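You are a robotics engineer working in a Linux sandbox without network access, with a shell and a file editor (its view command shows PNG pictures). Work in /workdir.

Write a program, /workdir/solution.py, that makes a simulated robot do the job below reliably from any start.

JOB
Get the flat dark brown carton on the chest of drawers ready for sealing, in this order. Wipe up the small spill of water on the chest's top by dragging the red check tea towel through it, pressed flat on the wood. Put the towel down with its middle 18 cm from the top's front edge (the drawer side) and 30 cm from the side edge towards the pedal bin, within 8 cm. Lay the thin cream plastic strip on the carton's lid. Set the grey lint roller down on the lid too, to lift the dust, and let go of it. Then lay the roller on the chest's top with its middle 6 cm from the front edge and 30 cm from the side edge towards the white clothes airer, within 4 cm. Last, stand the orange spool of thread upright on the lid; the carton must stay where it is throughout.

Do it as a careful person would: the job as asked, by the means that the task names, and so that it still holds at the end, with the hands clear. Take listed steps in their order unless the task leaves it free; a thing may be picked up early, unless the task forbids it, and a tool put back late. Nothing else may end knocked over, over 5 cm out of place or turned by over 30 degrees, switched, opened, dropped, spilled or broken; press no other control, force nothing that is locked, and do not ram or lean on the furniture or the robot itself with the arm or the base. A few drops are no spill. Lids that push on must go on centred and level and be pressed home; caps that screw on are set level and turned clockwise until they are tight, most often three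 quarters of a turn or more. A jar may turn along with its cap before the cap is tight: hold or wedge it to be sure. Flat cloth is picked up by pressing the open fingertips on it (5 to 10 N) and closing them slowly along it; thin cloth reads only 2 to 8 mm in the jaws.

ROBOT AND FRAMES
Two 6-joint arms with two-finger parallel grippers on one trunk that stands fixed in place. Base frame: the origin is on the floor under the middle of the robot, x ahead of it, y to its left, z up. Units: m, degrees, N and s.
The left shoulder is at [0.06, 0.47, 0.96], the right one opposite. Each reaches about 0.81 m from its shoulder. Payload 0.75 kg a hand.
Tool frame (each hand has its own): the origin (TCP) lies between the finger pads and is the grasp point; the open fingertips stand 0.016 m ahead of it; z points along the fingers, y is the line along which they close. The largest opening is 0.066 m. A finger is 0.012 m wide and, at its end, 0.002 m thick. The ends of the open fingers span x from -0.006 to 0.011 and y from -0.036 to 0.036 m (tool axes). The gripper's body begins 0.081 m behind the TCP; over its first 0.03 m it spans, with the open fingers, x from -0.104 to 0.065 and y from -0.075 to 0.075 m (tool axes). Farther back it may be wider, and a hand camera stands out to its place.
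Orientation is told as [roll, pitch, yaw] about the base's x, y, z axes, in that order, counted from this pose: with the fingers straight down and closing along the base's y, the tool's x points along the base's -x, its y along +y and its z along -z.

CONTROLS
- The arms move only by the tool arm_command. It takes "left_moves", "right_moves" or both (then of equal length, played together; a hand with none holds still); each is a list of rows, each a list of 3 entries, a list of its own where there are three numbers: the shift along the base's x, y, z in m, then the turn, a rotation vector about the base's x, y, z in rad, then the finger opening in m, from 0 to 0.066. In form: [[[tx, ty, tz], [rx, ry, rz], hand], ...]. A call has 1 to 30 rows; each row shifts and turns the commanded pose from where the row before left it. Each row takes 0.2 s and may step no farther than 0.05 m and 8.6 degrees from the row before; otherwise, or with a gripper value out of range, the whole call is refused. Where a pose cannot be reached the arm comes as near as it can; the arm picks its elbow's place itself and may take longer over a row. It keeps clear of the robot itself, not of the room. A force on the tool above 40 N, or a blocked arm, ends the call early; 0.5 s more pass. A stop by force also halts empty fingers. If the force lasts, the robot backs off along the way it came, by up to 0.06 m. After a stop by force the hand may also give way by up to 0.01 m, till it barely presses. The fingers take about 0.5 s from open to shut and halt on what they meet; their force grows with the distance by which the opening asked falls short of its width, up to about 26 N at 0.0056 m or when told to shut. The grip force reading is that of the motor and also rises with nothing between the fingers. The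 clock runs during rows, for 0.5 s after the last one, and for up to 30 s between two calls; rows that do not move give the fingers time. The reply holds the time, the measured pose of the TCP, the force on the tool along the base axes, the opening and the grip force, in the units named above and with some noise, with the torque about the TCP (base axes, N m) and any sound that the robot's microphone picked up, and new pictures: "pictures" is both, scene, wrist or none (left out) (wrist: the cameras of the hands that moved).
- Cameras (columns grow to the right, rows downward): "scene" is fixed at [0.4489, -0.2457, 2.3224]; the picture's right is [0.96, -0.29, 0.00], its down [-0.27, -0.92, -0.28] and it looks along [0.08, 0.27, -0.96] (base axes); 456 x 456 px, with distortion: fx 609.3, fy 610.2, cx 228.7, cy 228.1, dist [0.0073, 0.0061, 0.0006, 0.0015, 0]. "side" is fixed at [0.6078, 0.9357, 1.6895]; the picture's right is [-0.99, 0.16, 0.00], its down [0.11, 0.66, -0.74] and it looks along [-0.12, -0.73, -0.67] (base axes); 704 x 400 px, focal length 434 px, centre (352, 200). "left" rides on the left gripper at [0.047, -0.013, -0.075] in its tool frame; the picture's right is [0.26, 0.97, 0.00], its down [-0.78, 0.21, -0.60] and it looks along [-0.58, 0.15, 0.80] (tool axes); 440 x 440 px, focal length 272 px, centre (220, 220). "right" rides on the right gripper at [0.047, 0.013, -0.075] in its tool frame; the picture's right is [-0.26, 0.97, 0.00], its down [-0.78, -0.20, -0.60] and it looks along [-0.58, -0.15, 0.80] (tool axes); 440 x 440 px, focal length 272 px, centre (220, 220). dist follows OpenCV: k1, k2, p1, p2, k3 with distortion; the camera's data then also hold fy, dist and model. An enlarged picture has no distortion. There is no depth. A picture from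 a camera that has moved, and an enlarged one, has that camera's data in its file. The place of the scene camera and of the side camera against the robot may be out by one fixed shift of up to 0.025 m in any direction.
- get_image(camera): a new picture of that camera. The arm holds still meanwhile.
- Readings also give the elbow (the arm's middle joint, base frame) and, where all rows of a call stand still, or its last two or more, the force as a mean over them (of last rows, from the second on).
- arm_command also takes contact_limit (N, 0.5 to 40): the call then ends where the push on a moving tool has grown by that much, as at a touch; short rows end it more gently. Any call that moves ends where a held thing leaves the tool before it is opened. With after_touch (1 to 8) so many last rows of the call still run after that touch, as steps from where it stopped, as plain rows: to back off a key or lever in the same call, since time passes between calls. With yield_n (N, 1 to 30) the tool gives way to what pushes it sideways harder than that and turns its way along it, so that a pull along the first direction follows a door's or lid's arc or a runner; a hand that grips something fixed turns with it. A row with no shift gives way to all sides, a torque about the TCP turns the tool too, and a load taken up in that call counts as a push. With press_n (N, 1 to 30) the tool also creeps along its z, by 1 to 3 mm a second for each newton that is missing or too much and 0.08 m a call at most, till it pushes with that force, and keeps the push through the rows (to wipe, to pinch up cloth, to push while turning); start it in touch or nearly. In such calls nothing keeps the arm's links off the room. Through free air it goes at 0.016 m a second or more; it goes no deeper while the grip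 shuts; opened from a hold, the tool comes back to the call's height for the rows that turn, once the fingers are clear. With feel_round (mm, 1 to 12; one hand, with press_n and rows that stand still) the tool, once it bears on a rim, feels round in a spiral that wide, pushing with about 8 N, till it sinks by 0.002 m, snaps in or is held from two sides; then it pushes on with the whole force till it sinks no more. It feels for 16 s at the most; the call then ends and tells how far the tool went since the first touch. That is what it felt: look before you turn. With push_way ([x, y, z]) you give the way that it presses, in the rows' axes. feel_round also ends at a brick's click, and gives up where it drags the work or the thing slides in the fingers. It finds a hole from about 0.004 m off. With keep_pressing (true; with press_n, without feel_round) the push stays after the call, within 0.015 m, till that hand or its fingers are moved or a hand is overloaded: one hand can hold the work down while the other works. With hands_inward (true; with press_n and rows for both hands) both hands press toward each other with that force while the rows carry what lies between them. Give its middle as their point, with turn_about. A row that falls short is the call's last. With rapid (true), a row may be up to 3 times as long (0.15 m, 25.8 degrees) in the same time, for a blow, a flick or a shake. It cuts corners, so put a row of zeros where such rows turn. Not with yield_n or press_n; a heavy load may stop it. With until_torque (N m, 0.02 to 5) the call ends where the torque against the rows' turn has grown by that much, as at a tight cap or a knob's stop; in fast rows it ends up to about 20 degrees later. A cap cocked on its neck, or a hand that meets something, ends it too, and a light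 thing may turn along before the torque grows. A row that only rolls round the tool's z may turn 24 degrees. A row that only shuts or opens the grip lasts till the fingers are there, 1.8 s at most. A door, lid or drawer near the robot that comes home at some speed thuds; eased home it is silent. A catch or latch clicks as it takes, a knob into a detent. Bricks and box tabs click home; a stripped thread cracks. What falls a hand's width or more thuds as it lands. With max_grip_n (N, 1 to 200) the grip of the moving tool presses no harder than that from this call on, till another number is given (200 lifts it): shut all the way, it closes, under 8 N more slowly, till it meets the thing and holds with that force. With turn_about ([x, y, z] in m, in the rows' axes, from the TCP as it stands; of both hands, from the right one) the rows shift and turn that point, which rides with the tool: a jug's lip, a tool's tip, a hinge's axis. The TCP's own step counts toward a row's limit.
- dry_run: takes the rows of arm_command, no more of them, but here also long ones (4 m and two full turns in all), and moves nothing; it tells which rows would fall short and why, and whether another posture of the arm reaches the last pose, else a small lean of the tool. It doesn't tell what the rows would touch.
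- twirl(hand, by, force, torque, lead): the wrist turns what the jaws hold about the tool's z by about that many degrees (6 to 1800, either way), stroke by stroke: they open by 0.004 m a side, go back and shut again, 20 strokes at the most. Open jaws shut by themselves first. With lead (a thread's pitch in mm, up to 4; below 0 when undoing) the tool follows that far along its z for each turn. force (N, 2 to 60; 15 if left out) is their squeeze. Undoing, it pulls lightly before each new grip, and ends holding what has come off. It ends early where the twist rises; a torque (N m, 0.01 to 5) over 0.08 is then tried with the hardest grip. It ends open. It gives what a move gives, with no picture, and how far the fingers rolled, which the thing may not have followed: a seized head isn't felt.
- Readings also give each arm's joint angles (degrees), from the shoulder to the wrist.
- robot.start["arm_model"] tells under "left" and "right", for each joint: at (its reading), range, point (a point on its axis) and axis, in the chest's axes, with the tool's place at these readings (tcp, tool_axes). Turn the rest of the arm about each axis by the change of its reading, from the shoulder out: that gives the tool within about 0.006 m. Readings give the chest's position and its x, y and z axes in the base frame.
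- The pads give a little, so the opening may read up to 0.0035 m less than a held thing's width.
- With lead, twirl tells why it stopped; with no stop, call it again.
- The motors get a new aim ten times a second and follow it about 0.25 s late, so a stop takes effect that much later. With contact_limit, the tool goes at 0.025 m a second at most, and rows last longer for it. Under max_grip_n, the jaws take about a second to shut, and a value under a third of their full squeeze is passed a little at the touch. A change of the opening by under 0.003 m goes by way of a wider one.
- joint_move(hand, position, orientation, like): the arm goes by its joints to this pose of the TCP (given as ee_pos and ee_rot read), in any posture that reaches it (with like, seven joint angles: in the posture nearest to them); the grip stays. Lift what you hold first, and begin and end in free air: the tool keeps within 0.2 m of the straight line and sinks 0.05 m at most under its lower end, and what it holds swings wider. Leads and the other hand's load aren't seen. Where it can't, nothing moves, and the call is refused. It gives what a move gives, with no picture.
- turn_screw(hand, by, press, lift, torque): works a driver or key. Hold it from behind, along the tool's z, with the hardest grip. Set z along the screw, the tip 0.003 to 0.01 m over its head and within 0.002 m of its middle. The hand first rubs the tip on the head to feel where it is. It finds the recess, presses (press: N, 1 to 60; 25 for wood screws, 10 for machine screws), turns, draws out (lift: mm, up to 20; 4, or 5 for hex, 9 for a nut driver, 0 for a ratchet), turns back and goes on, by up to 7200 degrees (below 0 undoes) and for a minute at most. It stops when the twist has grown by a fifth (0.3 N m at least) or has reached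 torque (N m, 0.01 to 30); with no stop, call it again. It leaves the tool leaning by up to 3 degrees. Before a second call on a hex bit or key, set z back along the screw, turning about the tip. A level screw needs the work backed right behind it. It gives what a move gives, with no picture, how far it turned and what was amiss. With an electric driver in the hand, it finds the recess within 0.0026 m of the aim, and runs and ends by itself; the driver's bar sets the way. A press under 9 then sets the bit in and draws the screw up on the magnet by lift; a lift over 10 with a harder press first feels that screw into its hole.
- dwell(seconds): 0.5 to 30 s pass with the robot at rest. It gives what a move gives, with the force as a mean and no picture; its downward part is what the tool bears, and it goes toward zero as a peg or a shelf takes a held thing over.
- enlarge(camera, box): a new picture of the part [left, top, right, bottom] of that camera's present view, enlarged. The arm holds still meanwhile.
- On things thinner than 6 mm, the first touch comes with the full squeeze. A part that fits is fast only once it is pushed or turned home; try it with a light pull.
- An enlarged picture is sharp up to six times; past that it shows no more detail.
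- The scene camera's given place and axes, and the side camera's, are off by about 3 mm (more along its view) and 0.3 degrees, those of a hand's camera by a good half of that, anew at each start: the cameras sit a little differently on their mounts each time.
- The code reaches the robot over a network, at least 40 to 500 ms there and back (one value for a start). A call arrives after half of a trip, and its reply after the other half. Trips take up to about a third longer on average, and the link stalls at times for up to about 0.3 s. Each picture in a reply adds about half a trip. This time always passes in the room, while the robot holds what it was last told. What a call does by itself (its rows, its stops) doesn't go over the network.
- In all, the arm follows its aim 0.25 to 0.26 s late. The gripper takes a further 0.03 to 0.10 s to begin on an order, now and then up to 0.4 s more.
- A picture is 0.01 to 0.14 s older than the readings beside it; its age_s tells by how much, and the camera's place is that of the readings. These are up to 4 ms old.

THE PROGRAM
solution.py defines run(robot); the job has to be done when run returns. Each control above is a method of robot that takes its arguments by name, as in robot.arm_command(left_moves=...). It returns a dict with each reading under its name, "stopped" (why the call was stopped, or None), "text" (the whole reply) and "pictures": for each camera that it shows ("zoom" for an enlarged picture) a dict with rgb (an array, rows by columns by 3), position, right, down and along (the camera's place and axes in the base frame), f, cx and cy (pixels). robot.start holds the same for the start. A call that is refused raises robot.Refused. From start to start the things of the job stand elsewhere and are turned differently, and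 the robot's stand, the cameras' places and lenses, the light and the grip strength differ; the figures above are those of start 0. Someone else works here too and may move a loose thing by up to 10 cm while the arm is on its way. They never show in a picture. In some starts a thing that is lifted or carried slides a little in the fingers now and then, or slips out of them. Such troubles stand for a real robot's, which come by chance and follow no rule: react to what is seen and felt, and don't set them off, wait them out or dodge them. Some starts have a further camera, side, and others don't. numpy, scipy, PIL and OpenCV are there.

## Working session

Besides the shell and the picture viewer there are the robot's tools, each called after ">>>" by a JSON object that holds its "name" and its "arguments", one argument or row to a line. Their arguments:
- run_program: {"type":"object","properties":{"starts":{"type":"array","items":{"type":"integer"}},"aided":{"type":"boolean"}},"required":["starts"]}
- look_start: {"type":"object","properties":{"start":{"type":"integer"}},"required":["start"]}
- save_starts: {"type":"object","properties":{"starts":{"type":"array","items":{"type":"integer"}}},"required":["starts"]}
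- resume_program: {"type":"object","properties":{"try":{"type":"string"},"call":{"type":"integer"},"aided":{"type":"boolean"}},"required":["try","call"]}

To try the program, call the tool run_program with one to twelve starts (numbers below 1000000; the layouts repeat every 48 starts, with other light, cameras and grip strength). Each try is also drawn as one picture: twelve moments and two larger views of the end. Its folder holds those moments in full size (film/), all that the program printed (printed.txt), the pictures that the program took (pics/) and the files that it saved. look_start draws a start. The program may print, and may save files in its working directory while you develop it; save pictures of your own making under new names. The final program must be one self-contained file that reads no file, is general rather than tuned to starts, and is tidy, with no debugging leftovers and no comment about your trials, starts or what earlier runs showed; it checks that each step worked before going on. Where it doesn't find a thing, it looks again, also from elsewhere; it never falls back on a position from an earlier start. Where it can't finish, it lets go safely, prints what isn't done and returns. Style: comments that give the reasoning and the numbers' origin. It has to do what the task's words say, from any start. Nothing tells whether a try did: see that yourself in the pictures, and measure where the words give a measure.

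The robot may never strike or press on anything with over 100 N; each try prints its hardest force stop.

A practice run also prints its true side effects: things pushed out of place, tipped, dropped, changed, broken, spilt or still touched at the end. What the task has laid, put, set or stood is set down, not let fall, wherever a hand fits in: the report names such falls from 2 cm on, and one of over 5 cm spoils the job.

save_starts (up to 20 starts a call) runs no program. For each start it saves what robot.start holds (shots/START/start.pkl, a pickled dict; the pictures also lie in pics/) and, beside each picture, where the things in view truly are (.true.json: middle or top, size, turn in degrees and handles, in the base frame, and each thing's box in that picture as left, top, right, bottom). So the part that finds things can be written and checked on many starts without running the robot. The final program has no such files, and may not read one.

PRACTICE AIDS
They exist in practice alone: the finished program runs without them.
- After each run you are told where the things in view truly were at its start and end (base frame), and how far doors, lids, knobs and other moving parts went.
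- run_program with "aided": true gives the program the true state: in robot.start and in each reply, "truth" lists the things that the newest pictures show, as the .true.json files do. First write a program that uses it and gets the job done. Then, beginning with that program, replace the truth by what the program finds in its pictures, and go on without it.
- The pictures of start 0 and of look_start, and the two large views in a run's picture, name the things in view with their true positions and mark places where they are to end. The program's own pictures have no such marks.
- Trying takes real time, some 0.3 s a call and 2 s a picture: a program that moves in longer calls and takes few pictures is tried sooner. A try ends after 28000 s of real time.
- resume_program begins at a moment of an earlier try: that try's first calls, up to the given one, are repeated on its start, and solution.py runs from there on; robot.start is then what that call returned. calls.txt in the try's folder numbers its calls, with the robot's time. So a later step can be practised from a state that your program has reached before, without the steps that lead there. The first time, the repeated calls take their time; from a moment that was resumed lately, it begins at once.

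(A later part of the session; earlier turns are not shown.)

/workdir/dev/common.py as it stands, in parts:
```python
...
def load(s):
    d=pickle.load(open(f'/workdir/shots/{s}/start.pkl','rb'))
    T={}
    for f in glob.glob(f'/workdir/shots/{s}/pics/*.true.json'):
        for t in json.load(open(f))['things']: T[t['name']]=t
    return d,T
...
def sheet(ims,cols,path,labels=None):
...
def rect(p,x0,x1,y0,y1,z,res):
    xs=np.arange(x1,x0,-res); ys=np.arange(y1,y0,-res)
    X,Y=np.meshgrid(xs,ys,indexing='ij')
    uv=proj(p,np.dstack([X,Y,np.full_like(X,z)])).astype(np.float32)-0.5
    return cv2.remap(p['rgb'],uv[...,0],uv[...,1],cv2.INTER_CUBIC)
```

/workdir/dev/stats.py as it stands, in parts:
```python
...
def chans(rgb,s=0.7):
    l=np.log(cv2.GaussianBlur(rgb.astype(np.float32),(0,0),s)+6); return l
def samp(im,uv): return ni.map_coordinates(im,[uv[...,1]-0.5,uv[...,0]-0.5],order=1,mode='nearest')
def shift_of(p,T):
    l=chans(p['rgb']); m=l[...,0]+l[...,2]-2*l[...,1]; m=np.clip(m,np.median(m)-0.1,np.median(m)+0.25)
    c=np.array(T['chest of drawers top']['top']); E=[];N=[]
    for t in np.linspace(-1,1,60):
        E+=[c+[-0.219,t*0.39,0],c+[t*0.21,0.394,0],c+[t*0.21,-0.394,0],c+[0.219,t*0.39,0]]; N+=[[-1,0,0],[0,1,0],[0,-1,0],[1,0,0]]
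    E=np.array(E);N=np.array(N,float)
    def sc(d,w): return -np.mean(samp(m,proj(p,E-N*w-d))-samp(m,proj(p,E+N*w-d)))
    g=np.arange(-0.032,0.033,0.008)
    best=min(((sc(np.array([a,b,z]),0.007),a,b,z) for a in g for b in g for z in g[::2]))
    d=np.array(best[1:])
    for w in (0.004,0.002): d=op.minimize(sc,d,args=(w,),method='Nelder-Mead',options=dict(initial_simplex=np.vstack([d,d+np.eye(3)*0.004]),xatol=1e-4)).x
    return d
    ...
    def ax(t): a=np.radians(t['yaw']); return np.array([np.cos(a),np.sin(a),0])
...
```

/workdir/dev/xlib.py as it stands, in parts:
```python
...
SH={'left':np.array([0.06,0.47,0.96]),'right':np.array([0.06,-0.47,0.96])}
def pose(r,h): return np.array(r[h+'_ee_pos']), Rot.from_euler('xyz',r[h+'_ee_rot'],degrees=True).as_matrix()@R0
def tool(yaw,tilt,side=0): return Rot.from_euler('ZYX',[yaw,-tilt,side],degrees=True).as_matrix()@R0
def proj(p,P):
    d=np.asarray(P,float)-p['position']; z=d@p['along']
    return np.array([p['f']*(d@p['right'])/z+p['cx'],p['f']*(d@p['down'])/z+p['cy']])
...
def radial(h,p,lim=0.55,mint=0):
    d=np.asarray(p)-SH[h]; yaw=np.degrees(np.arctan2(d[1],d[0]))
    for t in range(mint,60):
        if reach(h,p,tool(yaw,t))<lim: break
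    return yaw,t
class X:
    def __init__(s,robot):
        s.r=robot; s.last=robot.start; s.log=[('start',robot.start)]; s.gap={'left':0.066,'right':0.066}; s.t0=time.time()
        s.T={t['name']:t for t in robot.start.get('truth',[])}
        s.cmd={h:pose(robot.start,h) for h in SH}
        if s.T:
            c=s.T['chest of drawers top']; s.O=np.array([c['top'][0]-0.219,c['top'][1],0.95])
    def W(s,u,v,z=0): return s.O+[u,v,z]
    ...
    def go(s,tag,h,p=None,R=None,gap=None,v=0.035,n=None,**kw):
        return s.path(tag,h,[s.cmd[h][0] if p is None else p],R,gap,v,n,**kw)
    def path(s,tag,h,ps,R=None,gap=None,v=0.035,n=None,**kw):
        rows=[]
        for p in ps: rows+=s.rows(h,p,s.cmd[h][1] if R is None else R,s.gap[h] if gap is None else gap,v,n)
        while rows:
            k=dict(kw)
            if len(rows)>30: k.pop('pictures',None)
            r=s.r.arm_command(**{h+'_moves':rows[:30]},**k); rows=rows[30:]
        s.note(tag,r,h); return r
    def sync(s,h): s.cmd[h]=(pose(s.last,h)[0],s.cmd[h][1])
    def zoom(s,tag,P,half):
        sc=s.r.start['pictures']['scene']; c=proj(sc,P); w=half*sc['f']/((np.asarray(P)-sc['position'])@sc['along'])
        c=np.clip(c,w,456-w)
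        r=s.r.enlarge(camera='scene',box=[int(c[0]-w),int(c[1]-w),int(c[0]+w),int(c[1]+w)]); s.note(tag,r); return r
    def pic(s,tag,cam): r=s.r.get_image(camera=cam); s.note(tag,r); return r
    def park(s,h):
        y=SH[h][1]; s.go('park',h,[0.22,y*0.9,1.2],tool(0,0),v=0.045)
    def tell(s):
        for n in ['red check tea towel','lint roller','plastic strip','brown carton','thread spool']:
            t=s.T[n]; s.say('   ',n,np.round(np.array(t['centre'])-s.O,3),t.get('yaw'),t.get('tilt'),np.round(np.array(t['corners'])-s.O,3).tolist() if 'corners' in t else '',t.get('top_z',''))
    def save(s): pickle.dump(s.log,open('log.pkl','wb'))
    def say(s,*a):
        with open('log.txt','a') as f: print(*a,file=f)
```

```bash
cd /workdir/dev; sed -i 's/c+\[-0.219,t\*0.39,0\],c+\[t\*0.21,0.394,0\],c+\[t\*0.21,-0.394,0\],c+\[0.219,t\*0.39,0\]/c+[-0.223,t*0.39,0],c+[t*0.21,0.4,0],c+[t*0.21,-0.4,0],c+[0.225,t*0.39,0]/' stats.py; python3 stats.py | tail -1; python3 -c "
import pickle,numpy as np
v=np.array(list(pickle.load(open('shifts.pkl','rb')).values()))*1000; print(v.mean(0),v.std(0),np.sort(np.linalg.norm(v,axis=1)).round())"
cat > handerr.py <<'E'
from stats import *
from xlib import pose
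from scipy.spatial.transform import Rotation as Rot
import sys
def red(rgb,s):
    l=chans(rgb,0.6); m=l[...,0]+l[...,2]-2*l[...,1]
    lum=l.mean(-1)
    f=np.clip((m-0.15)/0.4,0,1)*(lum>3.6)+0.0
    return f
def moved(p,P,x):
    Q=Rot.from_rotvec(x[:3]).as_matrix(); q=dict(p)
    q['position']=P+x[3:]+Q@(p['position']-P)
    for k in('right','down','along'): q[k]=Q@p[k]
    return q
out=[]
for s in [1,29,3,7]:
    log=pickle.load(open(f'../runs/005_start{s}/log.pkl','rb')); T={t['name']:t for t in log[0][1]['truth']}
    sc=[r for t,r in log if t=='scene'][0]['pictures']['scene']; sh=shift_of(sc,T)
    z=dict([r for t,r in log if t=='towel'][0]['pictures']['zoom']); z['position']=z['position']+sh
    f=red(z['rgb'],0); O=np.array(T['chest of drawers top']['top'])-[0.223,0,0]
    U,V=np.meshgrid(np.arange(0.1,0.45,0.003),np.arange(-0.16,0.35,0.003)); G=O+np.stack([U,V,0*U+0.002],-1).reshape(-1,3)
    ref=samp(cv2.GaussianBlur(f,(0,0),1),proj(z,G)); L=G[ref>0.6]
    for t,r in log:
        if t!='pose': continue
        h=list(r['pictures'])[0]; p=r['pictures'][h]; P,R=pose(r,h); g=red(p['rgb'],0)
        dark=cv2.dilate((cv2.GaussianBlur(p['rgb'].astype(np.float32).mean(-1),(0,0),2)<42).astype(np.uint8),np.ones((9,9)))
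        ys,xs=np.nonzero((g>0.6)&(dark==0)&(ni.maximum_filter(p['rgb'][...,1],9)>120))
        if len(ys)<300: continue
        k=np.random.default_rng(0).choice(len(ys),300); ys,xs=ys[k]+.5,xs[k]+.5
        from scipy.spatial import cKDTree
        tree=cKDTree(L[:,:2])
        def res(x):
            q=moved(p,P,x); d=q['along']+np.outer((xs-q['cx'])/q['f'],q['right'])+np.outer((ys-q['cy'])/q['f'],q['down'])
            tt=(0.952-q['position'][2])/np.minimum(d[:,2],-0.05); W=q['position']+d*tt[:,None]
            return W,tt,-d[:,2]/np.linalg.norm(d,axis=1)
        # distance field
        gx=np.arange(0,0.6,0.001); gy=np.arange(-0.3,0.5,0.001); UU,VV=np.meshgrid(gx,gy,indexing='ij')
        if 'D' not in z:
            rr=samp(cv2.GaussianBlur(f,(0,0),0.7),proj(z,O+np.stack([UU,VV,0*UU+0.002],-1)))>0.5
            rr&=(UU>0.1)&(UU<0.45)&(VV>-0.16)&(VV<0.35)
            z['D']=cv2.GaussianBlur((ni.distance_transform_edt(~rr)-ni.distance_transform_edt(rr)+4).clip(0).astype(np.float32),(0,0),1)*0.001
        def r2(x):
            W,tt,sn=res(x); d=ni.map_coordinates(z['D'],[(W[:,0]-O[0])*1000,(W[:,1]-O[1]+0.3)*1000],order=1,mode='nearest')
            return np.r_[d*w,x[3:]*0.02]
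        _,tt,sn=res(np.zeros(6)); w=np.clip(0.2/tt*sn,0,1)
        best=None
        for a in (-4,0,4):
          for b in (-4,0,4):
            o=op.least_squares(r2,np.r_[np.radians([a,b,0]),0,0,0],loss='soft_l1',f_scale=0.003,x_scale=[.05]*3+[.01]*3,max_nfev=30)
            if best is None or o.cost<best.cost: best=o
        x=best.x; q=np.array(r[h+'_joint angles'])
        out.append((s,h,q,x,P,R,np.array(r[h+'_wrist_force']),best.cost))
        print(s,h[0],'rot(base)',np.degrees(x[:3]).round(1),'tool',np.degrees(R.T@x[:3]).round(1),'pos',(x[3:]*1000).round(0),'cost %.1f'%(best.cost*1e4),q[[0,1,3,4,5,6]].round(), int(r[h+'_wrist_force'][0]))
pickle.dump(out,open('handerr.pkl','wb'))
E
python3 handerr.py | awk 'NR%3!=0' | cut -c1-150 | head -70
```

```text
 [ -8.25 -12.87   9.46]] 0.026498084718545777
[2.32695513 2.08622855 6.31932021] [11.1437012  11.11546796  4.96838937] [11. 12. 13. 13. 14. 14. 14. 15. 15. 15. 16. 16. 16. 17. 17. 17. 18. 18.
 18. 18. 18. 18. 18. 19. 19. 20. 20. 20. 20. 20. 21. 21. 21. 22. 23. 26.]
1 l rot(base) [ 1.6 -1.2  1.3] tool [-1.9  0.6 -1.3] pos [-0.  1. -1.] cost 2.8 [ 18.  12.  72.   1.  97. -36.] -13
1 l rot(base) [ 0.9 -0.5  1.2] tool [-1.3  0.  -0.9] pos [ 3. -1.  2.] cost 2.4 [41. 15. 62.  2. 89.  6.] -12
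1 l rot(base) [ 1.  -1.1  1.3] tool [-1.7 -0.7 -0.5] pos [ 1. -4.  0.] cost 4.2 [41. 17. 69.  2. 67. 15.] 8
1 l rot(base) [-0.1 -0.8  0.6] tool [-0.4 -0.9 -0.2] pos [ 2. -1.  1.] cost 4.7 [47. 20. 64.  1. 64. 23.] -12
1 l rot(base) [ 1.1 -0.7  1.2] tool [-1.6 -0.3 -0.7] pos [ 1. -0. -1.] cost 5.0 [15. 16. 63.  1. 81. -4.] -15
1 l rot(base) [ 0.9 -0.9  1.2] tool [-1.5 -0.6 -0.7] pos [ 3. -0. -1.] cost 5.7 [15. 16. 69.  1. 75. -4.] 10
1 l rot(base) [ 1.  -1.8  1.3] tool [-2.  -0.5 -1.3] pos [ 1. -2. -2.] cost 2.1 [ 38.  12.  67.   1. 103.  -9.] 14
1 l rot(base) [ 0.7 -5.5  2.1] tool [-5.8 -0.4  1.3] pos [  4. -12. -25.] cost 3.5 [ 49.  21.  62.   2.  58. -29.] -12
1 l rot(base) [ 0.8 -1.5  1.3] tool [-2.1 -0.6 -0.2] pos [ 1. -5. -1.] cost 5.0 [42. 20. 62.  1. 66. -2.] 2
1 r rot(base) [-2.4 -2.  -0.2] tool [ 2.5  1.4 -1.4] pos [-0.  3. -1.] cost 1.8 [58. 23. 62.  1. 64. -8.] -10
1 r rot(base) [-2.  -2.   0.1] tool [ 2.2  0.2 -1.8] pos [ 2.  4. -2.] cost 1.7 [58. 21. 62.  1. 60. 10.] 7
1 r rot(base) [-2.1 -2.8  0.3] tool [ 2.6 -0.1 -2.3] pos [-0.  4. -5.] cost 1.4 [58. 20. 68.  2. 55. 10.] 14
1 r rot(base) [-2.6 -2.7  0.2] tool [ 2.8 -1.2 -2.2] pos [ 0.  3. -2.] cost 0.8 [58. 23. 62.  1. 61. 38.] -12
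1 r rot(base) [-2.2 -2.   0.5] tool [ 2.   0.9 -2.1] pos [-1.  2. -1.] cost 1.8 [60. 24. 62.  2. 55.  1.] -11
1 r rot(base) [-2.  -2.5  0.4] tool [ 1.9  1.7 -2. ] pos [ 1.  4. -6.] cost 2.9 [ 58.  24.  62.   2.  62. -34.] -12
1 r rot(base) [-1.7 -1.2  1.6] tool [ 1.   0.5 -2.4] pos [ 7.  0. -2.] cost 1.0 [59. 24. 62.  1. 58. 27.] 9
1 r rot(base) [-1.9 -1.5  1.2] tool [ 1.2  0.1 -2.4] pos [ 3.  4. -4.] cost 1.8 [51. 24. 68.  2. 49. 19.] 4
29 l rot(base) [-3.   2.8  4.3] tool [ 3.8 -1.5 -4.3] pos [-2.  7.  5.] cost 4.4 [ 28.   6.  81.   0.  93. -35.] -12
29 l rot(base) [-1.9  4.2  2.3] tool [ 2.4  2.  -4.1] pos [-2. 12.  1.] cost 5.0 [49. 17. 63. -0. 72. 16.] -6
29 l rot(base) [-1.9  4.   3.7] tool [ 1.6  1.7 -5.3] pos [1. 8. 1.] cost 4.9 [49. 17. 70. -0. 66. 16.] 7
29 l rot(base) [-2.2  3.4  3.8] tool [ 3.9  1.1 -3.7] pos [-1.  5.  4.] cost 2.0 [41.  8. 78.  0. 94.  1.] 12
29 l rot(base) [-3.4  3.1  3. ] tool [ 3.7  1.3 -3.9] pos [-4.  4.  4.] cost 7.2 [23. 16. 62.  0. 90. -3.] -18
29 l rot(base) [-0.7  4.6  4. ] tool [ 1.4  1.8 -5.7] pos [ 3. 10. -2.] cost 4.2 [57. 16. 64.  0. 66. -1.] -10
29 l rot(base) [-1.3  3.3  3.4] tool [ 3.5  0.7 -3.3] pos [-2.  5.  3.] cost 2.4 [ 49.  11.  69.   0. 101.  -9.] 12
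29 l rot(base) [-3.2  3.5  3.7] tool [ 3.3 -0.7 -5. ] pos [1. 8. 3.] cost 7.8 [ 37.  20.  69.   0.  73. -27.] 9
29 l rot(base) [-2.2  3.5  3.4] tool [ 2.3  2.3 -4.2] pos [-1.  8.  0.] cost 3.8 [44. 18. 63. -0. 86. 28.] 0
29 r rot(base) [-0.4 -3.9  6.1] tool [ 1.1 -1.5 -7. ] pos [-6.  7.  5.] cost 5.7 [ 55.  23.  62.   1.  69. -18.] -1
29 r rot(base) [-1.5 -4.6  5.2] tool [ 0.4 -1.3 -7. ] pos [-4.  6.  5.] cost 6.3 [55. 24. 63.  1. 55. -0.] 0
29 r rot(base) [-1.2 -3.9  6.2] tool [-0.3 -1.6 -7.3] pos [-2.  7.  2.] cost 3.1 [51. 21. 63.  0. 70. 37.] -1
29 r rot(base) [-1.  -3.9  4.6] tool [ 0.7 -1.5 -5.9] pos [-4.  5.  5.] cost 4.8 [54. 22. 63.  1. 64.  5.] -11
29 r rot(base) [-0.  -4.1  5.7] tool [ 0.5 -1.8 -6.7] pos [-2.  8.  2.] cost 2.6 [62. 20. 69.  1. 64.  5.] 10
29 r rot(base) [-2.2 -4.4  4.6] tool [ 1.2 -0.4 -6.5] pos [-10.   7.   3.] cost 3.8 [ 54.  20.  64.   1.  59. -18.] -10
29 r rot(base) [-1.4 -4.6  5.1] tool [ 0.4 -0.8 -6.9] pos [-5.  5.  3.] cost 3.8 [64. 24. 62.  1. 54.  7.] 2
29 r rot(base) [-0.1 -1.8  6.6] tool [-2.9 -0.2 -6.2] pos [ 1.  2. 10.] cost 4.0 [64. 25. 68.  1. 48.  7.] 1
3 l rot(base) [ 1.6 -4.3 -0.6] tool [-3.3  0.9  3.1] pos [ 0. -7. -0.] cost 3.4 [ 55.  23.  65.   0.  56. -36.] -12
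3 l rot(base) [ 0.7 -4.4 -0.8] tool [-2.  -3.   2.7] pos [ 4. -4. -3.] cost 2.1 [60. 22. 63. -1. 67. 31.] 11
3 l rot(base) [ 1.3 -4.3 -1.1] tool [-2.9  0.4  3.5] pos [-1. -7.  0.] cost 3.9 [ 62.  25.  68.   0.  50. -26.] 2
3 l rot(base) [ 1.1 -4.3 -0.7] tool [-3.1 -1.9  2.7] pos [ 4. -6. -2.] cost 3.0 [59. 20. 64. -0. 66. 11.] -1
3 l rot(base) [ 0.3 -3.9 -1.2] tool [-1.4 -2.5  2.9] pos [ 1. -2.  1.] cost 1.1 [65. 24. 63. -0. 61. 33.] -8
3 l rot(base) [ 0.8 -4.  -1.3] tool [-1.7 -2.2  3.2] pos [ 3. -6. -1.] cost 0.6 [65. 24. 68. -0. 55. 33.] 4
3 l rot(base) [ 1.1 -4.1 -0.7] tool [-2.9  1.   3.1] pos [-0. -6.  1.] cost 2.1 [ 64.  23.  62.   1.  58. -34.] 0
3 l rot(base) [ 1.2 -4.  -0.8] tool [-2.8  0.8  3.1] pos [ 1. -7.  0.] cost 2.8 [ 58.  22.  62.   0.  58. -38.] 11
3 l rot(base) [ 1.4 -4.1 -0.6] tool [-3.1 -0.3  3. ] pos [ 2. -8. -1.] cost 2.6 [ 58.  20.  64.   0.  59. -12.] 0
3 r rot(base) [-0.2  2.5 -2.7] tool [-1.9  1.3  2.9] pos [ 3. -6. -0.] cost 3.3 [ 51.  19.  63.   0.  92. -14.] -10
3 r rot(base) [-0.1  1.5 -2.8] tool [-1.5  0.2  2.7] pos [ 3. -6. -4.] cost 3.6 [ 50.  16.  69.   0.  96. -32.] 8
3 r rot(base) [ 0.   1.6 -2.5] tool [-1.7  0.1  2.5] pos [ 4. -6. -3.] cost 4.0 [ 50.  16.  75.   0.  90. -32.] 12
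3 r rot(base) [ 0.1  1.5 -2.4] tool [-1.4  0.6  2.4] pos [ 4. -7. -3.] cost 2.1 [ 55.  18.  63.   1. 100.  -6.] 11
3 r rot(base) [ 0.1  2.3 -2.8] tool [-1.6  1.4  2.8] pos [-0. -2. -0.] cost 4.4 [ 31.  16.  63.   0.  98. -19.] -17
3 r rot(base) [-0.3  1.7 -2.9] tool [-1.4  1.1  2.9] pos [ 1. -4. -1.] cost 3.5 [ 43.  17.  67.   0.  97. -18.] -13
3 r rot(base) [-0.1  2.  -2.7] tool [-0.8  1.7  2.7] pos [ 0. -2. -2.] cost 2.2 [ 41.  16.  63.   0. 100.  11.] 0
3 r rot(base) [ 0.3  2.1 -2.4] tool [-1.   0.6  2.9] pos [ 3. -5. -5.] cost 5.3 [ 50.  21.  69.   0.  64. -32.] 7
3 r rot(base) [ 0.5  1.9 -2.6] tool [-1.2  1.6  2.6] pos [-0. -1. -3.] cost 1.7 [28.  2. 82. -0. 96.  6.] 10
7 l rot(base) [-3.3  1.1 -0.4] tool [ 3.1 -1.1 -1.2] pos [1. 2. 4.] cost 3.5 [42. 19. 63.  2. 69.  6.] -2
7 l rot(base) [-3.9  0.6 -0. ] tool [ 3.3 -1.7 -1.2] pos [ 0. -3.  5.] cost 2.8 [41. 21. 63.  1. 74.  7.] -12
7 l rot(base) [-2.9  1.4  0.3] tool [ 2.6 -0.5 -1.9] pos [-0.  1.  3.] cost 2.2 [47. 21. 63.  2. 62. 16.] -4
7 l rot(base) [-4.8 -0.6 -0.8] tool [ 3.4 -3.5 -0.2] pos [-0. -5.  2.] cost 3.3 [ 21.  16.  60.   2.  91. -18.] -9
7 l rot(base) [-4.3 -0.2  0. ] tool [ 1.6 -3.7 -1.4] pos [-0. -1.  4.] cost 5.2 [ 27.  18.  68.   1.  71. -35.] 10
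7 l rot(base) [-3.6  1.  -1.1] tool [3.8 0.5 0.5] pos [-0. -1.  2.] cost 1.0 [43. 18. 62.  0. 88. 34.] 0
7 l rot(base) [-4.5 -0.3  0.5] tool [ 2.1 -3.5 -1.8] pos [-2. -1.  3.] cost 4.8 [ 26.  21.  61.   2.  76. -25.] -18
7 l rot(base) [-4.4 -0.6  0.1] tool [ 2.1 -3.7 -1.4] pos [ 0. -0.  4.] cost 6.2 [ 26.  21.  67.   2.  70. -25.] 9
7 r rot(base) [-0.5 -2.3  1.6] tool [ 1.  -0.7 -2.6] pos [-5.  3.  2.] cost 3.1 [ 49.  26.  62.   1.  53. -26.] -13
7 r rot(base) [ 0.2 -3.   1.5] tool [ 2.  -1.  -2.5] pos [ 0.  8. -2.] cost 2.9 [ 52.  25.  62.   2.  63. -34.] 0
7 r rot(base) [-0.2 -2.   2.7] tool [ 0.2 -1.3 -3.1] pos [ 1.  8. -1.] cost 2.4 [ 45.  25.  68.   2.  51. -24.] 3
7 r rot(base) [ 0.  -2.9  2.7] tool [-0.4 -1.7 -3.5] pos [ 5.  4. -4.] cost 1.4 [51. 21. 63.  1. 60. 19.] 1
7 r rot(base) [-0.  -1.9  2.7] tool [-0.5 -1.  -3.1] pos [3. 5. 1.] cost 1.2 [51. 20. 62.  1. 64. 11.] 15
7 r rot(base) [ 0.6 -1.7  2.9] tool [-1.1 -1.2 -3. ] pos [6. 4. 2.] cost 1.1 [51. 19. 69.  1. 58. 11.] 15
7 r rot(base) [-0.7 -3.   2.1] tool [ 0.3 -1.9 -3.2] pos [ 2. 10.  2.] cost 0.7 [52. 23. 63.  0. 64. 39.] -2
7 r rot(base) [-0.1 -3.1  1. ] tool [ 1.4 -1.8 -2.4] pos [-3.  7. -1.] cost 1.5 [53. 23. 63.  1. 58.  2.] 3
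7 r rot(base) [ 0.7 -1.7  2.2] tool [ 0.6 -1.5 -2.4] pos [ 2.  6. -2.] cost 2.2 [ 51.  23.  62.   2.  66. -34.] -14
```

```bash
cd /workdir/dev; cat > errmodel.py <<'E'
from common import *
from scipy.spatial.transform import Rotation as Rot
D=pickle.load(open('handerr.pkl','rb')); M=load(0)[0]['arm_model']
def jac(h,q,P):
    m=M[h]; Q=np.eye(3); t=np.array([0,0,0.96]); J=[]
    for a,pt,q0,qi in zip(m['axis'],m['point'],m['at'],q):
        a=np.array(a); pt=np.array(pt)
        if not a.any(): continue
        aw=Q@a; pw=Q@pt+t; J.append(np.r_[aw,np.cross(aw,P-pw)])
        r=Rot.from_rotvec(a*np.radians(qi-q0)).as_matrix(); t=t+Q@(pt-r@pt); Q=Q@r
    return np.array(J).T, Q@m['tcp']+t
W=np.r_[[1/np.radians(0.7)]*3,[1/0.0025]*3]
def basis(kind,h,q,P,R,F):
    J,_=jac(h,q,P); Z=np.zeros((3,3)); I=np.eye(3); B=[]
    if 'j' in kind: B.append(J*np.radians([1,1,1,3,3,3]))
    if 't' in kind: B.append(np.vstack([R,Z])*np.radians(3))
    if 'b' in kind: B.append(np.vstack([I,Z])*np.radians(3))
    if 'p' in kind: B.append(np.vstack([Z,I])*0.004)
    if 'q' in kind: B.append(np.vstack([Z,R])*0.004)
    return np.hstack(B)
print('fk err',max(np.linalg.norm(jac(h,q,P)[1]-P) for s,h,q,x,P,R,F,c in D))
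for kind in ['bp','tp','jp','jtp','jtpq','jtbpq']:
    E=[]
    for key in sorted({d[:2] for d in D}):
        G=[d for d in D if d[:2]==key and abs(d[3][5])<0.015]
        A=[basis(kind,d[1],d[2],d[4],d[5],d[6]) for d in G]; y=[d[3] for d in G]
        for i in range(len(G)):
            a=np.vstack([W[:,None]*A[k] for k in range(len(G)) if k!=i]); b=np.concatenate([W*y[k] for k in range(len(G)) if k!=i])
            th=np.linalg.solve(a.T@a+np.eye(a.shape[1]),a.T@b); E.append(y[i]-A[i]@th)
        if kind=='jp': print(key,(th[:6]*[1,1,1,3,3,3]).round(1),(th[6:]*4).round(1))
    E=np.array(E); print(kind,np.degrees(E[:,:3].std(0)).round(2),(E[:,3:].std(0)*1000).round(1))
E
python3 errmodel.py
```

```text
fk err 0.0010555764248599423
bp [0.55 0.6  0.5 ] [2.6 2.2 2.2]
tp [0.9  0.87 0.68] [2.6 2.2 2.2]
(1, 'left') [ 0.4  0.1 -0.  -1.7 -0.5  1.4] [-1.1 -1.9  0.2]
(1, 'right') [ 0.8  0.3 -0.2 -3.   0.7  0.3] [0.5 3.4 1.3]
(3, 'left') [ 1.2  0.2  0.  -4.2 -1.4  0.2] [-0.3 -2.  -0.8]
(3, 'right') [-0.7  0.   0.3  1.2  1.1  2.1] [ 3.6 -0.2 -0.7]
(7, 'left') [-1.4 -0.7  0.4  4.  -1.5 -1.2] [-2.1  0.7 -3. ]
(7, 'right') [ 0.6  0.1 -0.1 -0.7 -1.4 -2. ] [ 0.6  0.4 -1.8]
(29, 'left') [-1.5 -0.3 -0.3  3.5  1.9  2.5] [ 3.2  3.6 -0.3]
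(29, 'right') [ 0.8 -0.5  0.3 -0.9 -1.  -5.5] [-0.6  1.4 -0.1]
jp [0.39 0.51 0.46] [2.4 1.9 2.1]
jtp [0.39 0.52 0.47] [2.4 1.9 2.1]
jtpq [0.39 0.52 0.47] [2.2 1.9 2. ]
jtbpq [0.41 0.55 0.47] [2.2 1.9 2. ]
```

```bash
cd /workdir; sed -i "s/c\['top'\]\[0\]-0.219/c['top'][0]-0.223/" dev/xlib.py; python3 - <<'E'
s=open('/workdir/dev/xlib.py').read()
s=s.replace("y=SH[h][1]; s.go('park',h,[0.22,y*0.9,1.2],tool(0,0),v=0.045)","k=np.sign(SH[h][1]); p=s.cmd[h][0].copy(); p[2]=max(p[2],1.1); s.go('rise',h,p,v=0.045); s.go('park',h,[0.1,k*0.19,1.15],tool(-k*80,0),v=0.045)")
open('/workdir/dev/xlib.py','w').write(s)
E
cat > solution.py <<'E'
import sys; sys.path.insert(0,'/workdir/dev')
from xlib import *
def run(robot):
    x=X(robot); h='left'
    x.tell()
    u,v=0.19,-0.065
    x.park('right'); x.park('left'); x.pic('first','scene')
    P=x.W(u,v,0.02); yaw,t=radial(h,P,0.54); t=min(t,40); x.say(yaw,t); R=tool(yaw,t); R2=tool(yaw-25,t*0.5)
    pk=dict(push_way=[0,0,-1])
    x.go('over',h,P+[-0.04,0.03,0.07],R,0.06)
    x.go('down',h,P+[0,0,0.03],v=0.012)
    x.go('touch',h,P+[0,0,-0.004],v=0.008)
    x.go('press',h,n=5,press_n=7,**pk); x.sync(h)
    r=x.go('pinch',h,gap=0.0,n=12,press_n=7,pictures='wrist',**pk); x.sync(h)
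    if r['stopped']: x.go('pinch2',h,gap=0.0,n=4,press_n=7,**pk); x.sync(h)
    x.tell()
    z=x.cmd[h][0][2]-0.95
    x.go('drag',h,x.W(0.062,0.015,z),R2,v=0.01,press_n=5,pictures='scene',**pk); x.tell()
    x.path('wipe',h,[x.W(0.062,0.035,z),x.W(0.062,-0.01,z),x.W(0.062,0.02,z)],v=0.008,press_n=5,**pk); x.tell()
    x.go('back',h,x.W(0.165,-0.04,z),R,v=0.01,press_n=5,**pk); x.tell(); x.sync(h)
    x.go('unload',h,x.cmd[h][0]+[0,0,0.015],n=2)
    x.go('open',h,gap=0.04,n=4)
    x.park(h); x.pic('end','scene'); x.zoom('z',x.W(0.1,0,0),0.15); x.tell()
    x.save()
E
cat > dev/wipeview.py <<'E'
from common import *
import sys
ims=[];L=[]
for d in sys.argv[1:]:
    log=pickle.load(open(f'{d}/log.pkl','rb')); T={t['name']:t for t in log[0][1]['truth']}; c=T['chest of drawers top']['top']
    for tag in ['first','drag','end']:
        r=[r for t,r in log if t==tag][0]
        ims.append(rect(r['pictures']['scene'],c[0]-0.28,c[0]+0.26,c[1]-0.45,c[1]+0.45,0.95,0.0018)); L.append(d.split('start')[-1]+' '+tag)
    ls=open(f'{d}/log.txt').read().splitlines(); print(d)
    for l in ls:
        if l.startswith('pinch'): print('  ',l[l.index('gap'):][:90])
    for l in ls[:5]: print('  ',l[:48],end='')
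    print()
    for l in ls[-5:]: print('  ',l[:48],end='')
    print()
sheet(ims,3,'/workdir/v/a.png',L)
E
```

```text
(no output)
```

>>> {"name": "run_program", "arguments": {
  "starts": [11,9,17,6],
  "aided": true
}}

```text
start 11: the program ran to its end; ended at 39 s after 19 calls; force stops 0; side effects: none; picture: runs/006_start11/film.png
truly, at the start (base frame, m): red check tea towel middle [0.682, 0.152, 0.951]; chest of drawers top top [0.623, 0.05, 0.95], turned -90.0 degrees; plastic strip middle [0.42, -0.09, 0.956], turned -79.0 degrees; brown carton middle [0.649, -0.223, 0.987], turned 176.0 degrees; lint roller middle [0.447, 0.23, 0.976], turned -94.0 degrees; thread spool middle [0.426, -0.331, 0.971], turned 37.0 degrees
truly, at the end (base frame, m): red check tea towel middle [0.654, 0.134, 0.951]; chest of drawers top top [0.623, 0.05, 0.95], turned -90.0 degrees; plastic strip middle [0.416, -0.092, 0.956], turned -76.0 degrees; brown carton middle [0.649, -0.223, 0.987], turned 176.0 degrees; lint roller middle [0.447, 0.23, 0.976], turned -97.0 degrees; thread spool middle [0.426, -0.331, 0.971], turned 37.0 degrees
truly, parts that move: top chest drawer slides from 0 (shut) to 343 (open) mm: 0 at the start, 0 to 0 on the way, 0 at the end; second chest drawer slides from 0 (shut) to 343 (open) mm: 0 at the start, 0 to 0 on the way, 0 at the end

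start 9: the program ran to its end; ended at 48 s after 19 calls; force stops 0; side effects: none; picture: runs/006_start9/film.png
truly, at the start (base frame, m): red check tea towel middle [0.632, 0.302, 0.951]; chest of drawers top top [0.573, 0.2, 0.95], turned -90.0 degrees; plastic strip middle [0.372, -0.095, 0.956], turned -90.0 degrees; brown carton middle [0.6, -0.06, 0.987], turned 180.0 degrees; lint roller middle [0.411, 0.39, 0.976], turned -102.0 degrees; thread spool middle [0.508, -0.183, 0.971], turned -91.0 degrees; top chest drawer middle [0.506, 0.2, 0.81], slid to 0.0 (shut 0.0, open 0.343)
truly, at the end (base frame, m): red check tea towel middle [0.624, 0.324, 0.951]; chest of drawers top top [0.573, 0.2, 0.95], turned -90.0 degrees; plastic strip middle [0.372, -0.095, 0.956], turned -90.0 degrees; brown carton middle [0.6, -0.06, 0.987], turned 180.0 degrees; lint roller middle [0.411, 0.39, 0.976], turned -105.0 degrees; thread spool middle [0.508, -0.183, 0.971], turned -91.0 degrees
truly, parts that move: top chest drawer slides from 0 (shut) to 343 (open) mm: 0 at the start, 0 to 0 on the way, 0 at the end; second chest drawer slides from 0 (shut) to 343 (open) mm: 0 at the start, 0 to 0 on the way, 0 at the end

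start 17: the program ran to its end; ended at 38 s after 19 calls; force stops 0; side effects: none; picture: runs/006_start17/film.png
truly, at the start (base frame, m): red check tea towel middle [0.682, 0.252, 0.951]; chest of drawers top top [0.623, 0.15, 0.95], turned -90.0 degrees; plastic strip middle [0.439, -0.06, 0.956], turned -93.0 degrees; brown carton middle [0.65, -0.11, 0.987], turned 180.0 degrees; lint roller middle [0.45, 0.382, 0.976], turned 112.0 degrees; thread spool middle [0.439, -0.195, 0.971], turned -79.0 degrees
truly, at the end (base frame, m): red check tea towel middle [0.643, 0.242, 0.951]; chest of drawers top top [0.623, 0.15, 0.95], turned -90.0 degrees; plastic strip middle [0.439, -0.06, 0.956], turned -93.0 degrees; brown carton middle [0.65, -0.11, 0.987], turned 180.0 degrees; lint roller middle [0.45, 0.382, 0.976], turned 112.0 degrees; thread spool middle [0.439, -0.195, 0.971], turned -79.0 degrees
truly, parts that move: top chest drawer slides from 0 (shut) to 343 (open) mm: 0 at the start, 0 to 0 on the way, 0 at the end; second chest drawer slides from 0 (shut) to 343 (open) mm: 0 at the start, 0 to 0 on the way, 0 at the end

start 6: the program ran to its end; ended at 41 s after 19 calls; force stops 0; side effects: none; picture: runs/006_start6/film.png
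truly, at the start (base frame, m): red check tea towel middle [0.732, 0.252, 0.951]; chest of drawers top top [0.673, 0.15, 0.95], turned -90.0 degrees; plastic strip middle [0.475, -0.09, 0.956], turned 90.0 degrees; brown carton middle [0.7, -0.11, 0.987], turned 180.0 degrees; lint roller middle [0.486, 0.364, 0.976], turned 101.0 degrees; thread spool middle [0.49, -0.22, 0.971], turned 90.0 degrees
truly, at the end (base frame, m): red check tea towel middle [0.693, 0.246, 0.951]; chest of drawers top top [0.673, 0.15, 0.95], turned -90.0 degrees; plastic strip middle [0.475, -0.09, 0.956], turned 90.0 degrees; brown carton middle [0.7, -0.11, 0.987], turned 180.0 degrees; lint roller middle [0.486, 0.364, 0.976], turned 101.0 degrees; thread spool middle [0.49, -0.22, 0.971], turned 90.0 degrees
truly, parts that move: top chest drawer slides from 0 (shut) to 343 (open) mm: 0 at the start, 0 to 0 on the way, 0 at the end; second chest drawer slides from 0 (shut) to 343 (open) mm: 0 at the start, 0 to 0 on the way, 0 at the end
```

```bash
cd /workdir; python3 dev/wipeview.py runs/006*
```

```text
runs/006_start11
   gap=0.0001 gf=14.8 reach=0.586 stop=None real=56
       red check tea towel [0.282 0.102 0.001] None       lint roller [0.047 0.18  0.026] -94.0 0         plastic strip [ 0.02  -0.14   0.006] -79.0 0       brown carton [ 0.249 -0.273  0.037] 176.0 0        thread spool [ 0.026 -0.381  0.021] 37.0 0  
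       red check tea towel [0.254 0.084 0.001] None       lint roller [0.047 0.18  0.026] -97.0 0         plastic strip [ 0.016 -0.142  0.006] -76.0 0       brown carton [ 0.249 -0.273  0.037] 176.0 0        thread spool [ 0.026 -0.381  0.021] 37.0 0  
runs/006_start17
   gap=0.0002 gf=22.8 reach=0.548 stop=None real=59
       red check tea towel [0.282 0.102 0.001] None       lint roller [0.05  0.232 0.026] 112.0 0         plastic strip [ 0.039 -0.21   0.006] -93.0 0       brown carton [ 0.25  -0.26   0.037] 180.0 0        thread spool [ 0.039 -0.345  0.021] -79.0 0 
       red check tea towel [0.243 0.092 0.001] None       lint roller [0.05  0.232 0.026] 112.0 0         plastic strip [ 0.039 -0.21   0.006] -93.0 0       brown carton [ 0.25  -0.26   0.037] 180.0 0        thread spool [ 0.039 -0.345  0.021] -79.0 0 
runs/006_start6
   gap=0.0022 gf=23.1 reach=0.581 stop=None real=71
       red check tea towel [0.282 0.102 0.001] None       lint roller [0.036 0.214 0.026] 101.0 0         plastic strip [ 0.025 -0.24   0.006] 90.0 0        brown carton [ 0.25  -0.26   0.037] 180.0 0        thread spool [ 0.04  -0.37   0.021] 90.0 0  
       red check tea towel [0.243 0.096 0.001] None       lint roller [0.036 0.214 0.026] 101.0 0         plastic strip [ 0.025 -0.24   0.006] 90.0 0        brown carton [ 0.25  -0.26   0.037] 180.0 0        thread spool [ 0.04  -0.37   0.021] 90.0 0  
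runs/006_start9
   gap=0.0001 gf=17.4 reach=0.534 stop=None real=78
       red check tea towel [0.282 0.102 0.001] None       lint roller [0.061 0.19  0.026] -102.0 0         plastic strip [ 0.022 -0.295  0.006] -90.0 0       brown carton [ 0.25  -0.26   0.037] 180.0 0        thread spool [ 0.158 -0.383  0.021] -91.0 0 
       red check tea towel [0.274 0.124 0.001] None       lint roller [0.061 0.19  0.026] -105.0 0         plastic strip [ 0.022 -0.295  0.006] -90.0 0       brown carton [ 0.25  -0.26   0.037] 180.0 0        thread spool [ 0.158 -0.383  0.021] -91.0 0 
```

View /workdir/v/a.png

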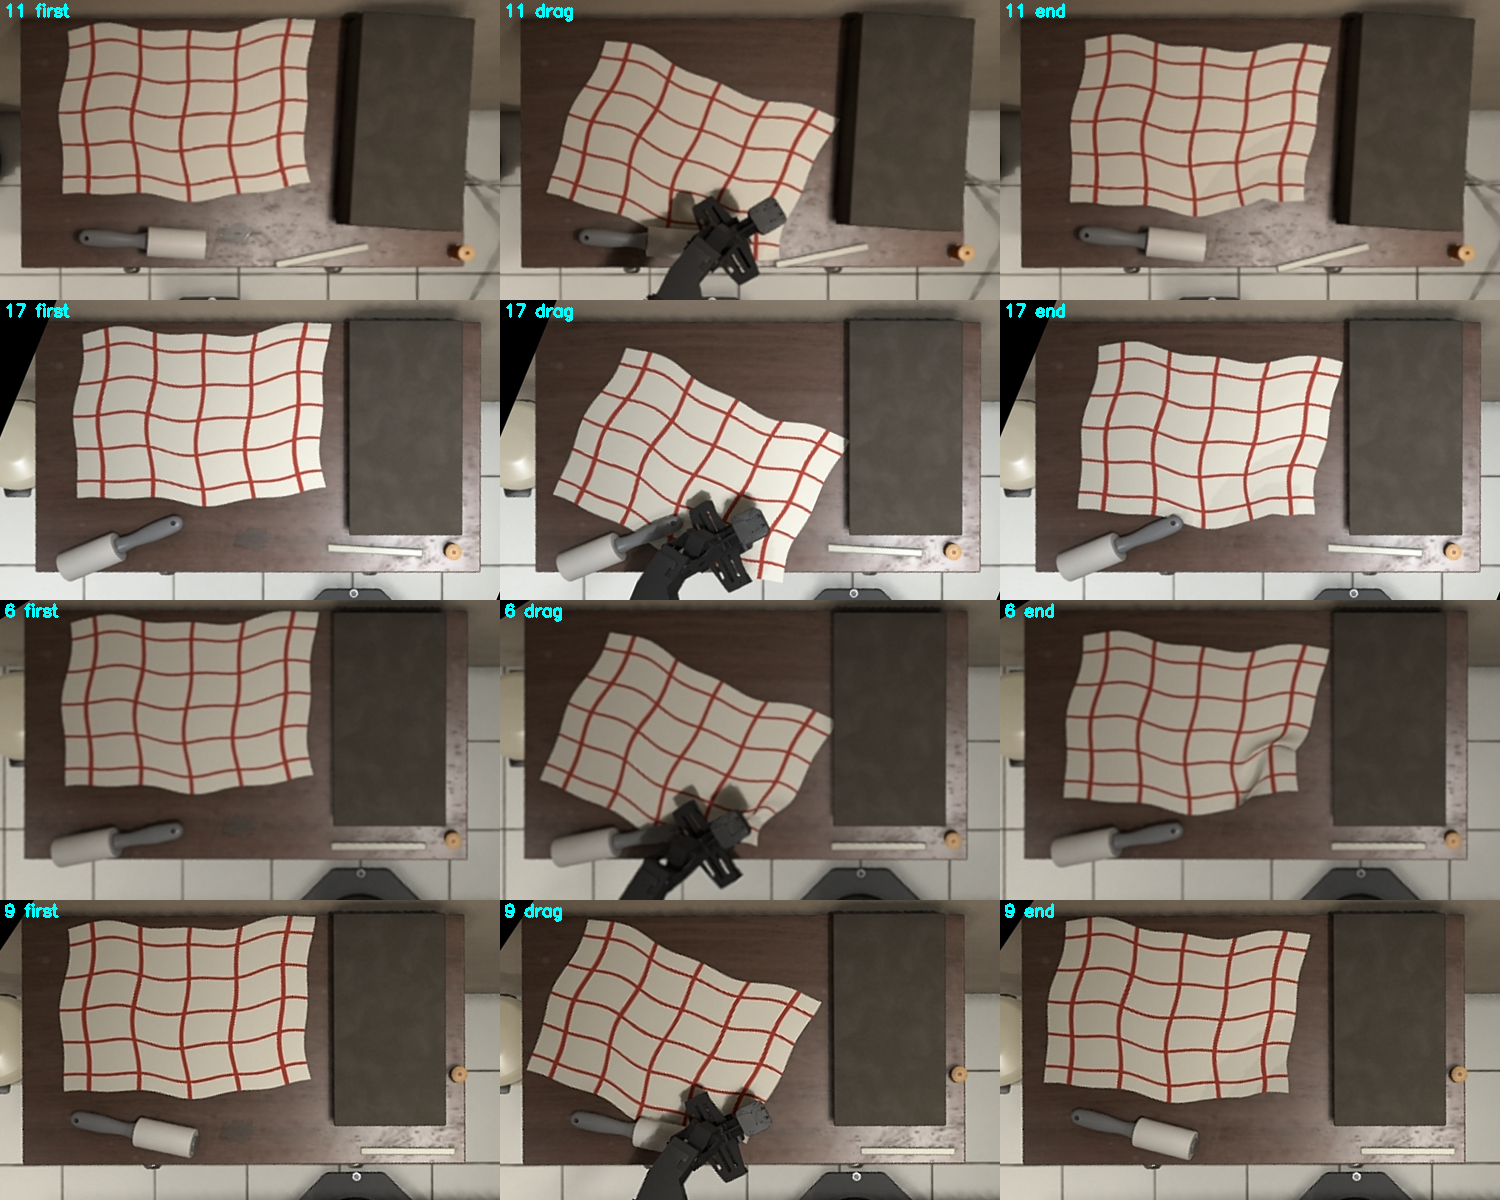

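```bash
cd /workdir/dev; python3 -c "
from stats import *
log=pickle.load(open('../runs/003_start0/log.pkl','rb')); s,log=log
sh=pickle.load(open('shifts.pkl','rb'))[0]
p=dict(log[1][1]['pictures']['zoom']); p['position']=p['position']+sh
c=np.array([0.369,0.486,0.9755]); a=np.radians(-91); ax=np.array([np.cos(a),np.sin(a),0]); n=np.array([-ax[1],ax[0],0])
res=0.00025; Y,X=np.meshgrid(np.arange(-0.04,0.04,res),np.arange(-0.13,0.13,res),indexing='ij')
uv=proj(p,c+X[...,None]*ax+Y[...,None]*n).astype(np.float32)-0.5
im=cv2.remap(p['rgb'],uv[...,0],uv[...,1],cv2.INTER_CUBIC)
for k in np.arange(-0.12,0.13,0.01): im[::3,int(round((k+0.13)/res))]=(0,120,255) if abs(k)>1e-6 else (0,255,0)
for k in np.arange(-0.03,0.04,0.01): im[int(round((k+0.04)/res)),::3]=(0,120,255) if abs(k)>1e-6 else (0,255,0)
d,T=load(0); sd=d['pictures']['side']['rgb']
b=cv2.resize(sd[240:365,380:490],None,fx=2.56,fy=2.56,interpolation=cv2.INTER_CUBIC)
e=cv2.resize(d['pictures']['right']['rgb'][150:220,145:215],(320,320),interpolation=cv2.INTER_CUBIC)
Image.fromarray(np.hstack([im,b[:320],e])).save('../v/a.png')
"
```

```text
Traceback (most recent call last):
  File "<string>", line 11, in <module>
    for k in np.arange(-0.03,0.04,0.01): im[int(round((k+0.04)/res)),::3]=(0,120,255) if abs(k)>1e-6 else (0,255,0)
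                                         ~~^^^^^^^^^^^^^^^^^^^^^^^^^^^^^^
IndexError: index 320 is out of bounds for axis 0 with size 320
```

View /workdir/v/a.png

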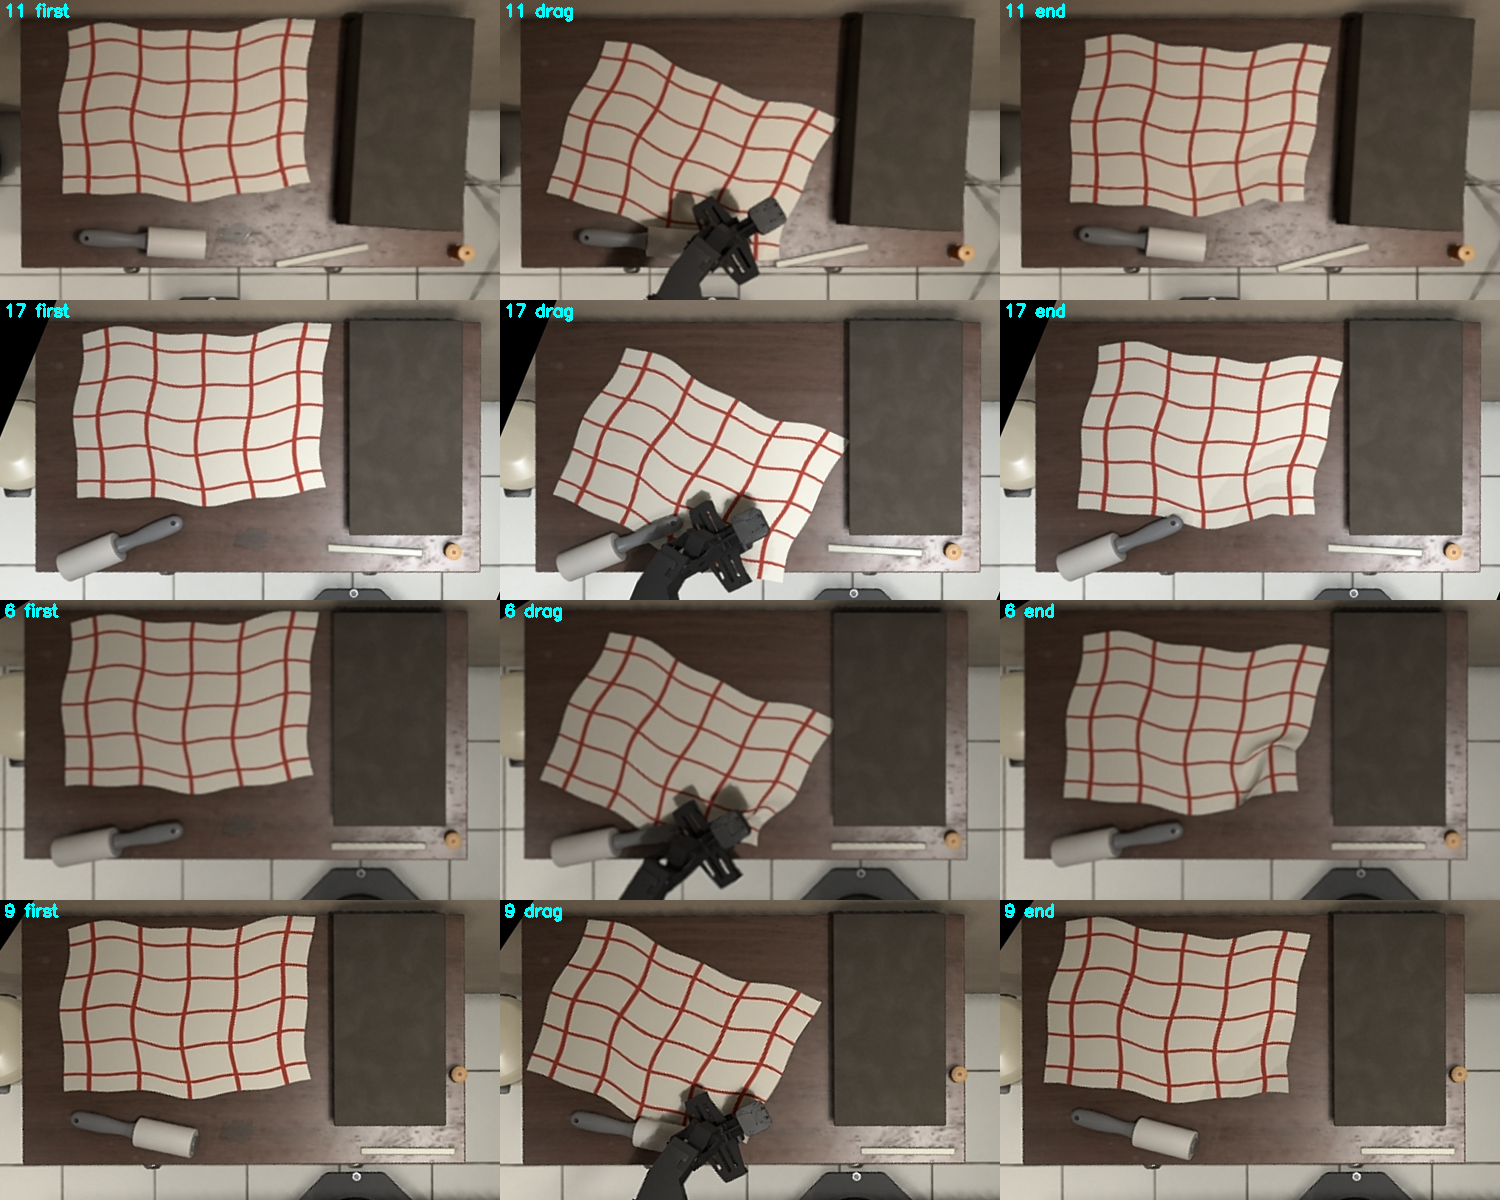

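```bash
cd /workdir/dev; rm ../v/a.png; python3 -c "
from stats import *
log=pickle.load(open('../runs/003_start0/log.pkl','rb')); s,log=log
sh=pickle.load(open('shifts.pkl','rb'))[0]
p=dict(log[1][1]['pictures']['zoom']); p['position']=p['position']+sh
c=np.array([0.369,0.486,0.9755]); a=np.radians(-91); ax=np.array([np.cos(a),np.sin(a),0]); n=np.array([-ax[1],ax[0],0])
res=0.00025; Y,X=np.meshgrid(np.arange(-0.04,0.04,res),np.arange(-0.13,0.13,res),indexing='ij')
uv=proj(p,c+X[...,None]*ax+Y[...,None]*n).astype(np.float32)-0.5
im=cv2.remap(p['rgb'],uv[...,0],uv[...,1],cv2.INTER_CUBIC)
for k in np.arange(-0.12,0.125,0.01): im[::3,int(round((k+0.13)/res))]=(0,120,255) if abs(k)>1e-6 else (0,255,0)
for k in np.arange(-0.03,0.035,0.01): im[int(round((k+0.04)/res)),::3]=(0,120,255) if abs(k)>1e-6 else (0,255,0)
d,T=load(0); sd=d['pictures']['side']['rgb']
b=cv2.resize(sd[240:365,380:490],None,fx=2.56,fy=2.56,interpolation=cv2.INTER_CUBIC)
e=cv2.resize(d['pictures']['right']['rgb'][150:220,145:215],(320,320),interpolation=cv2.INTER_CUBIC)
Image.fromarray(np.hstack([im,b[:320],e])).save('../v/a.png')
"
```

```text
(no output)
```

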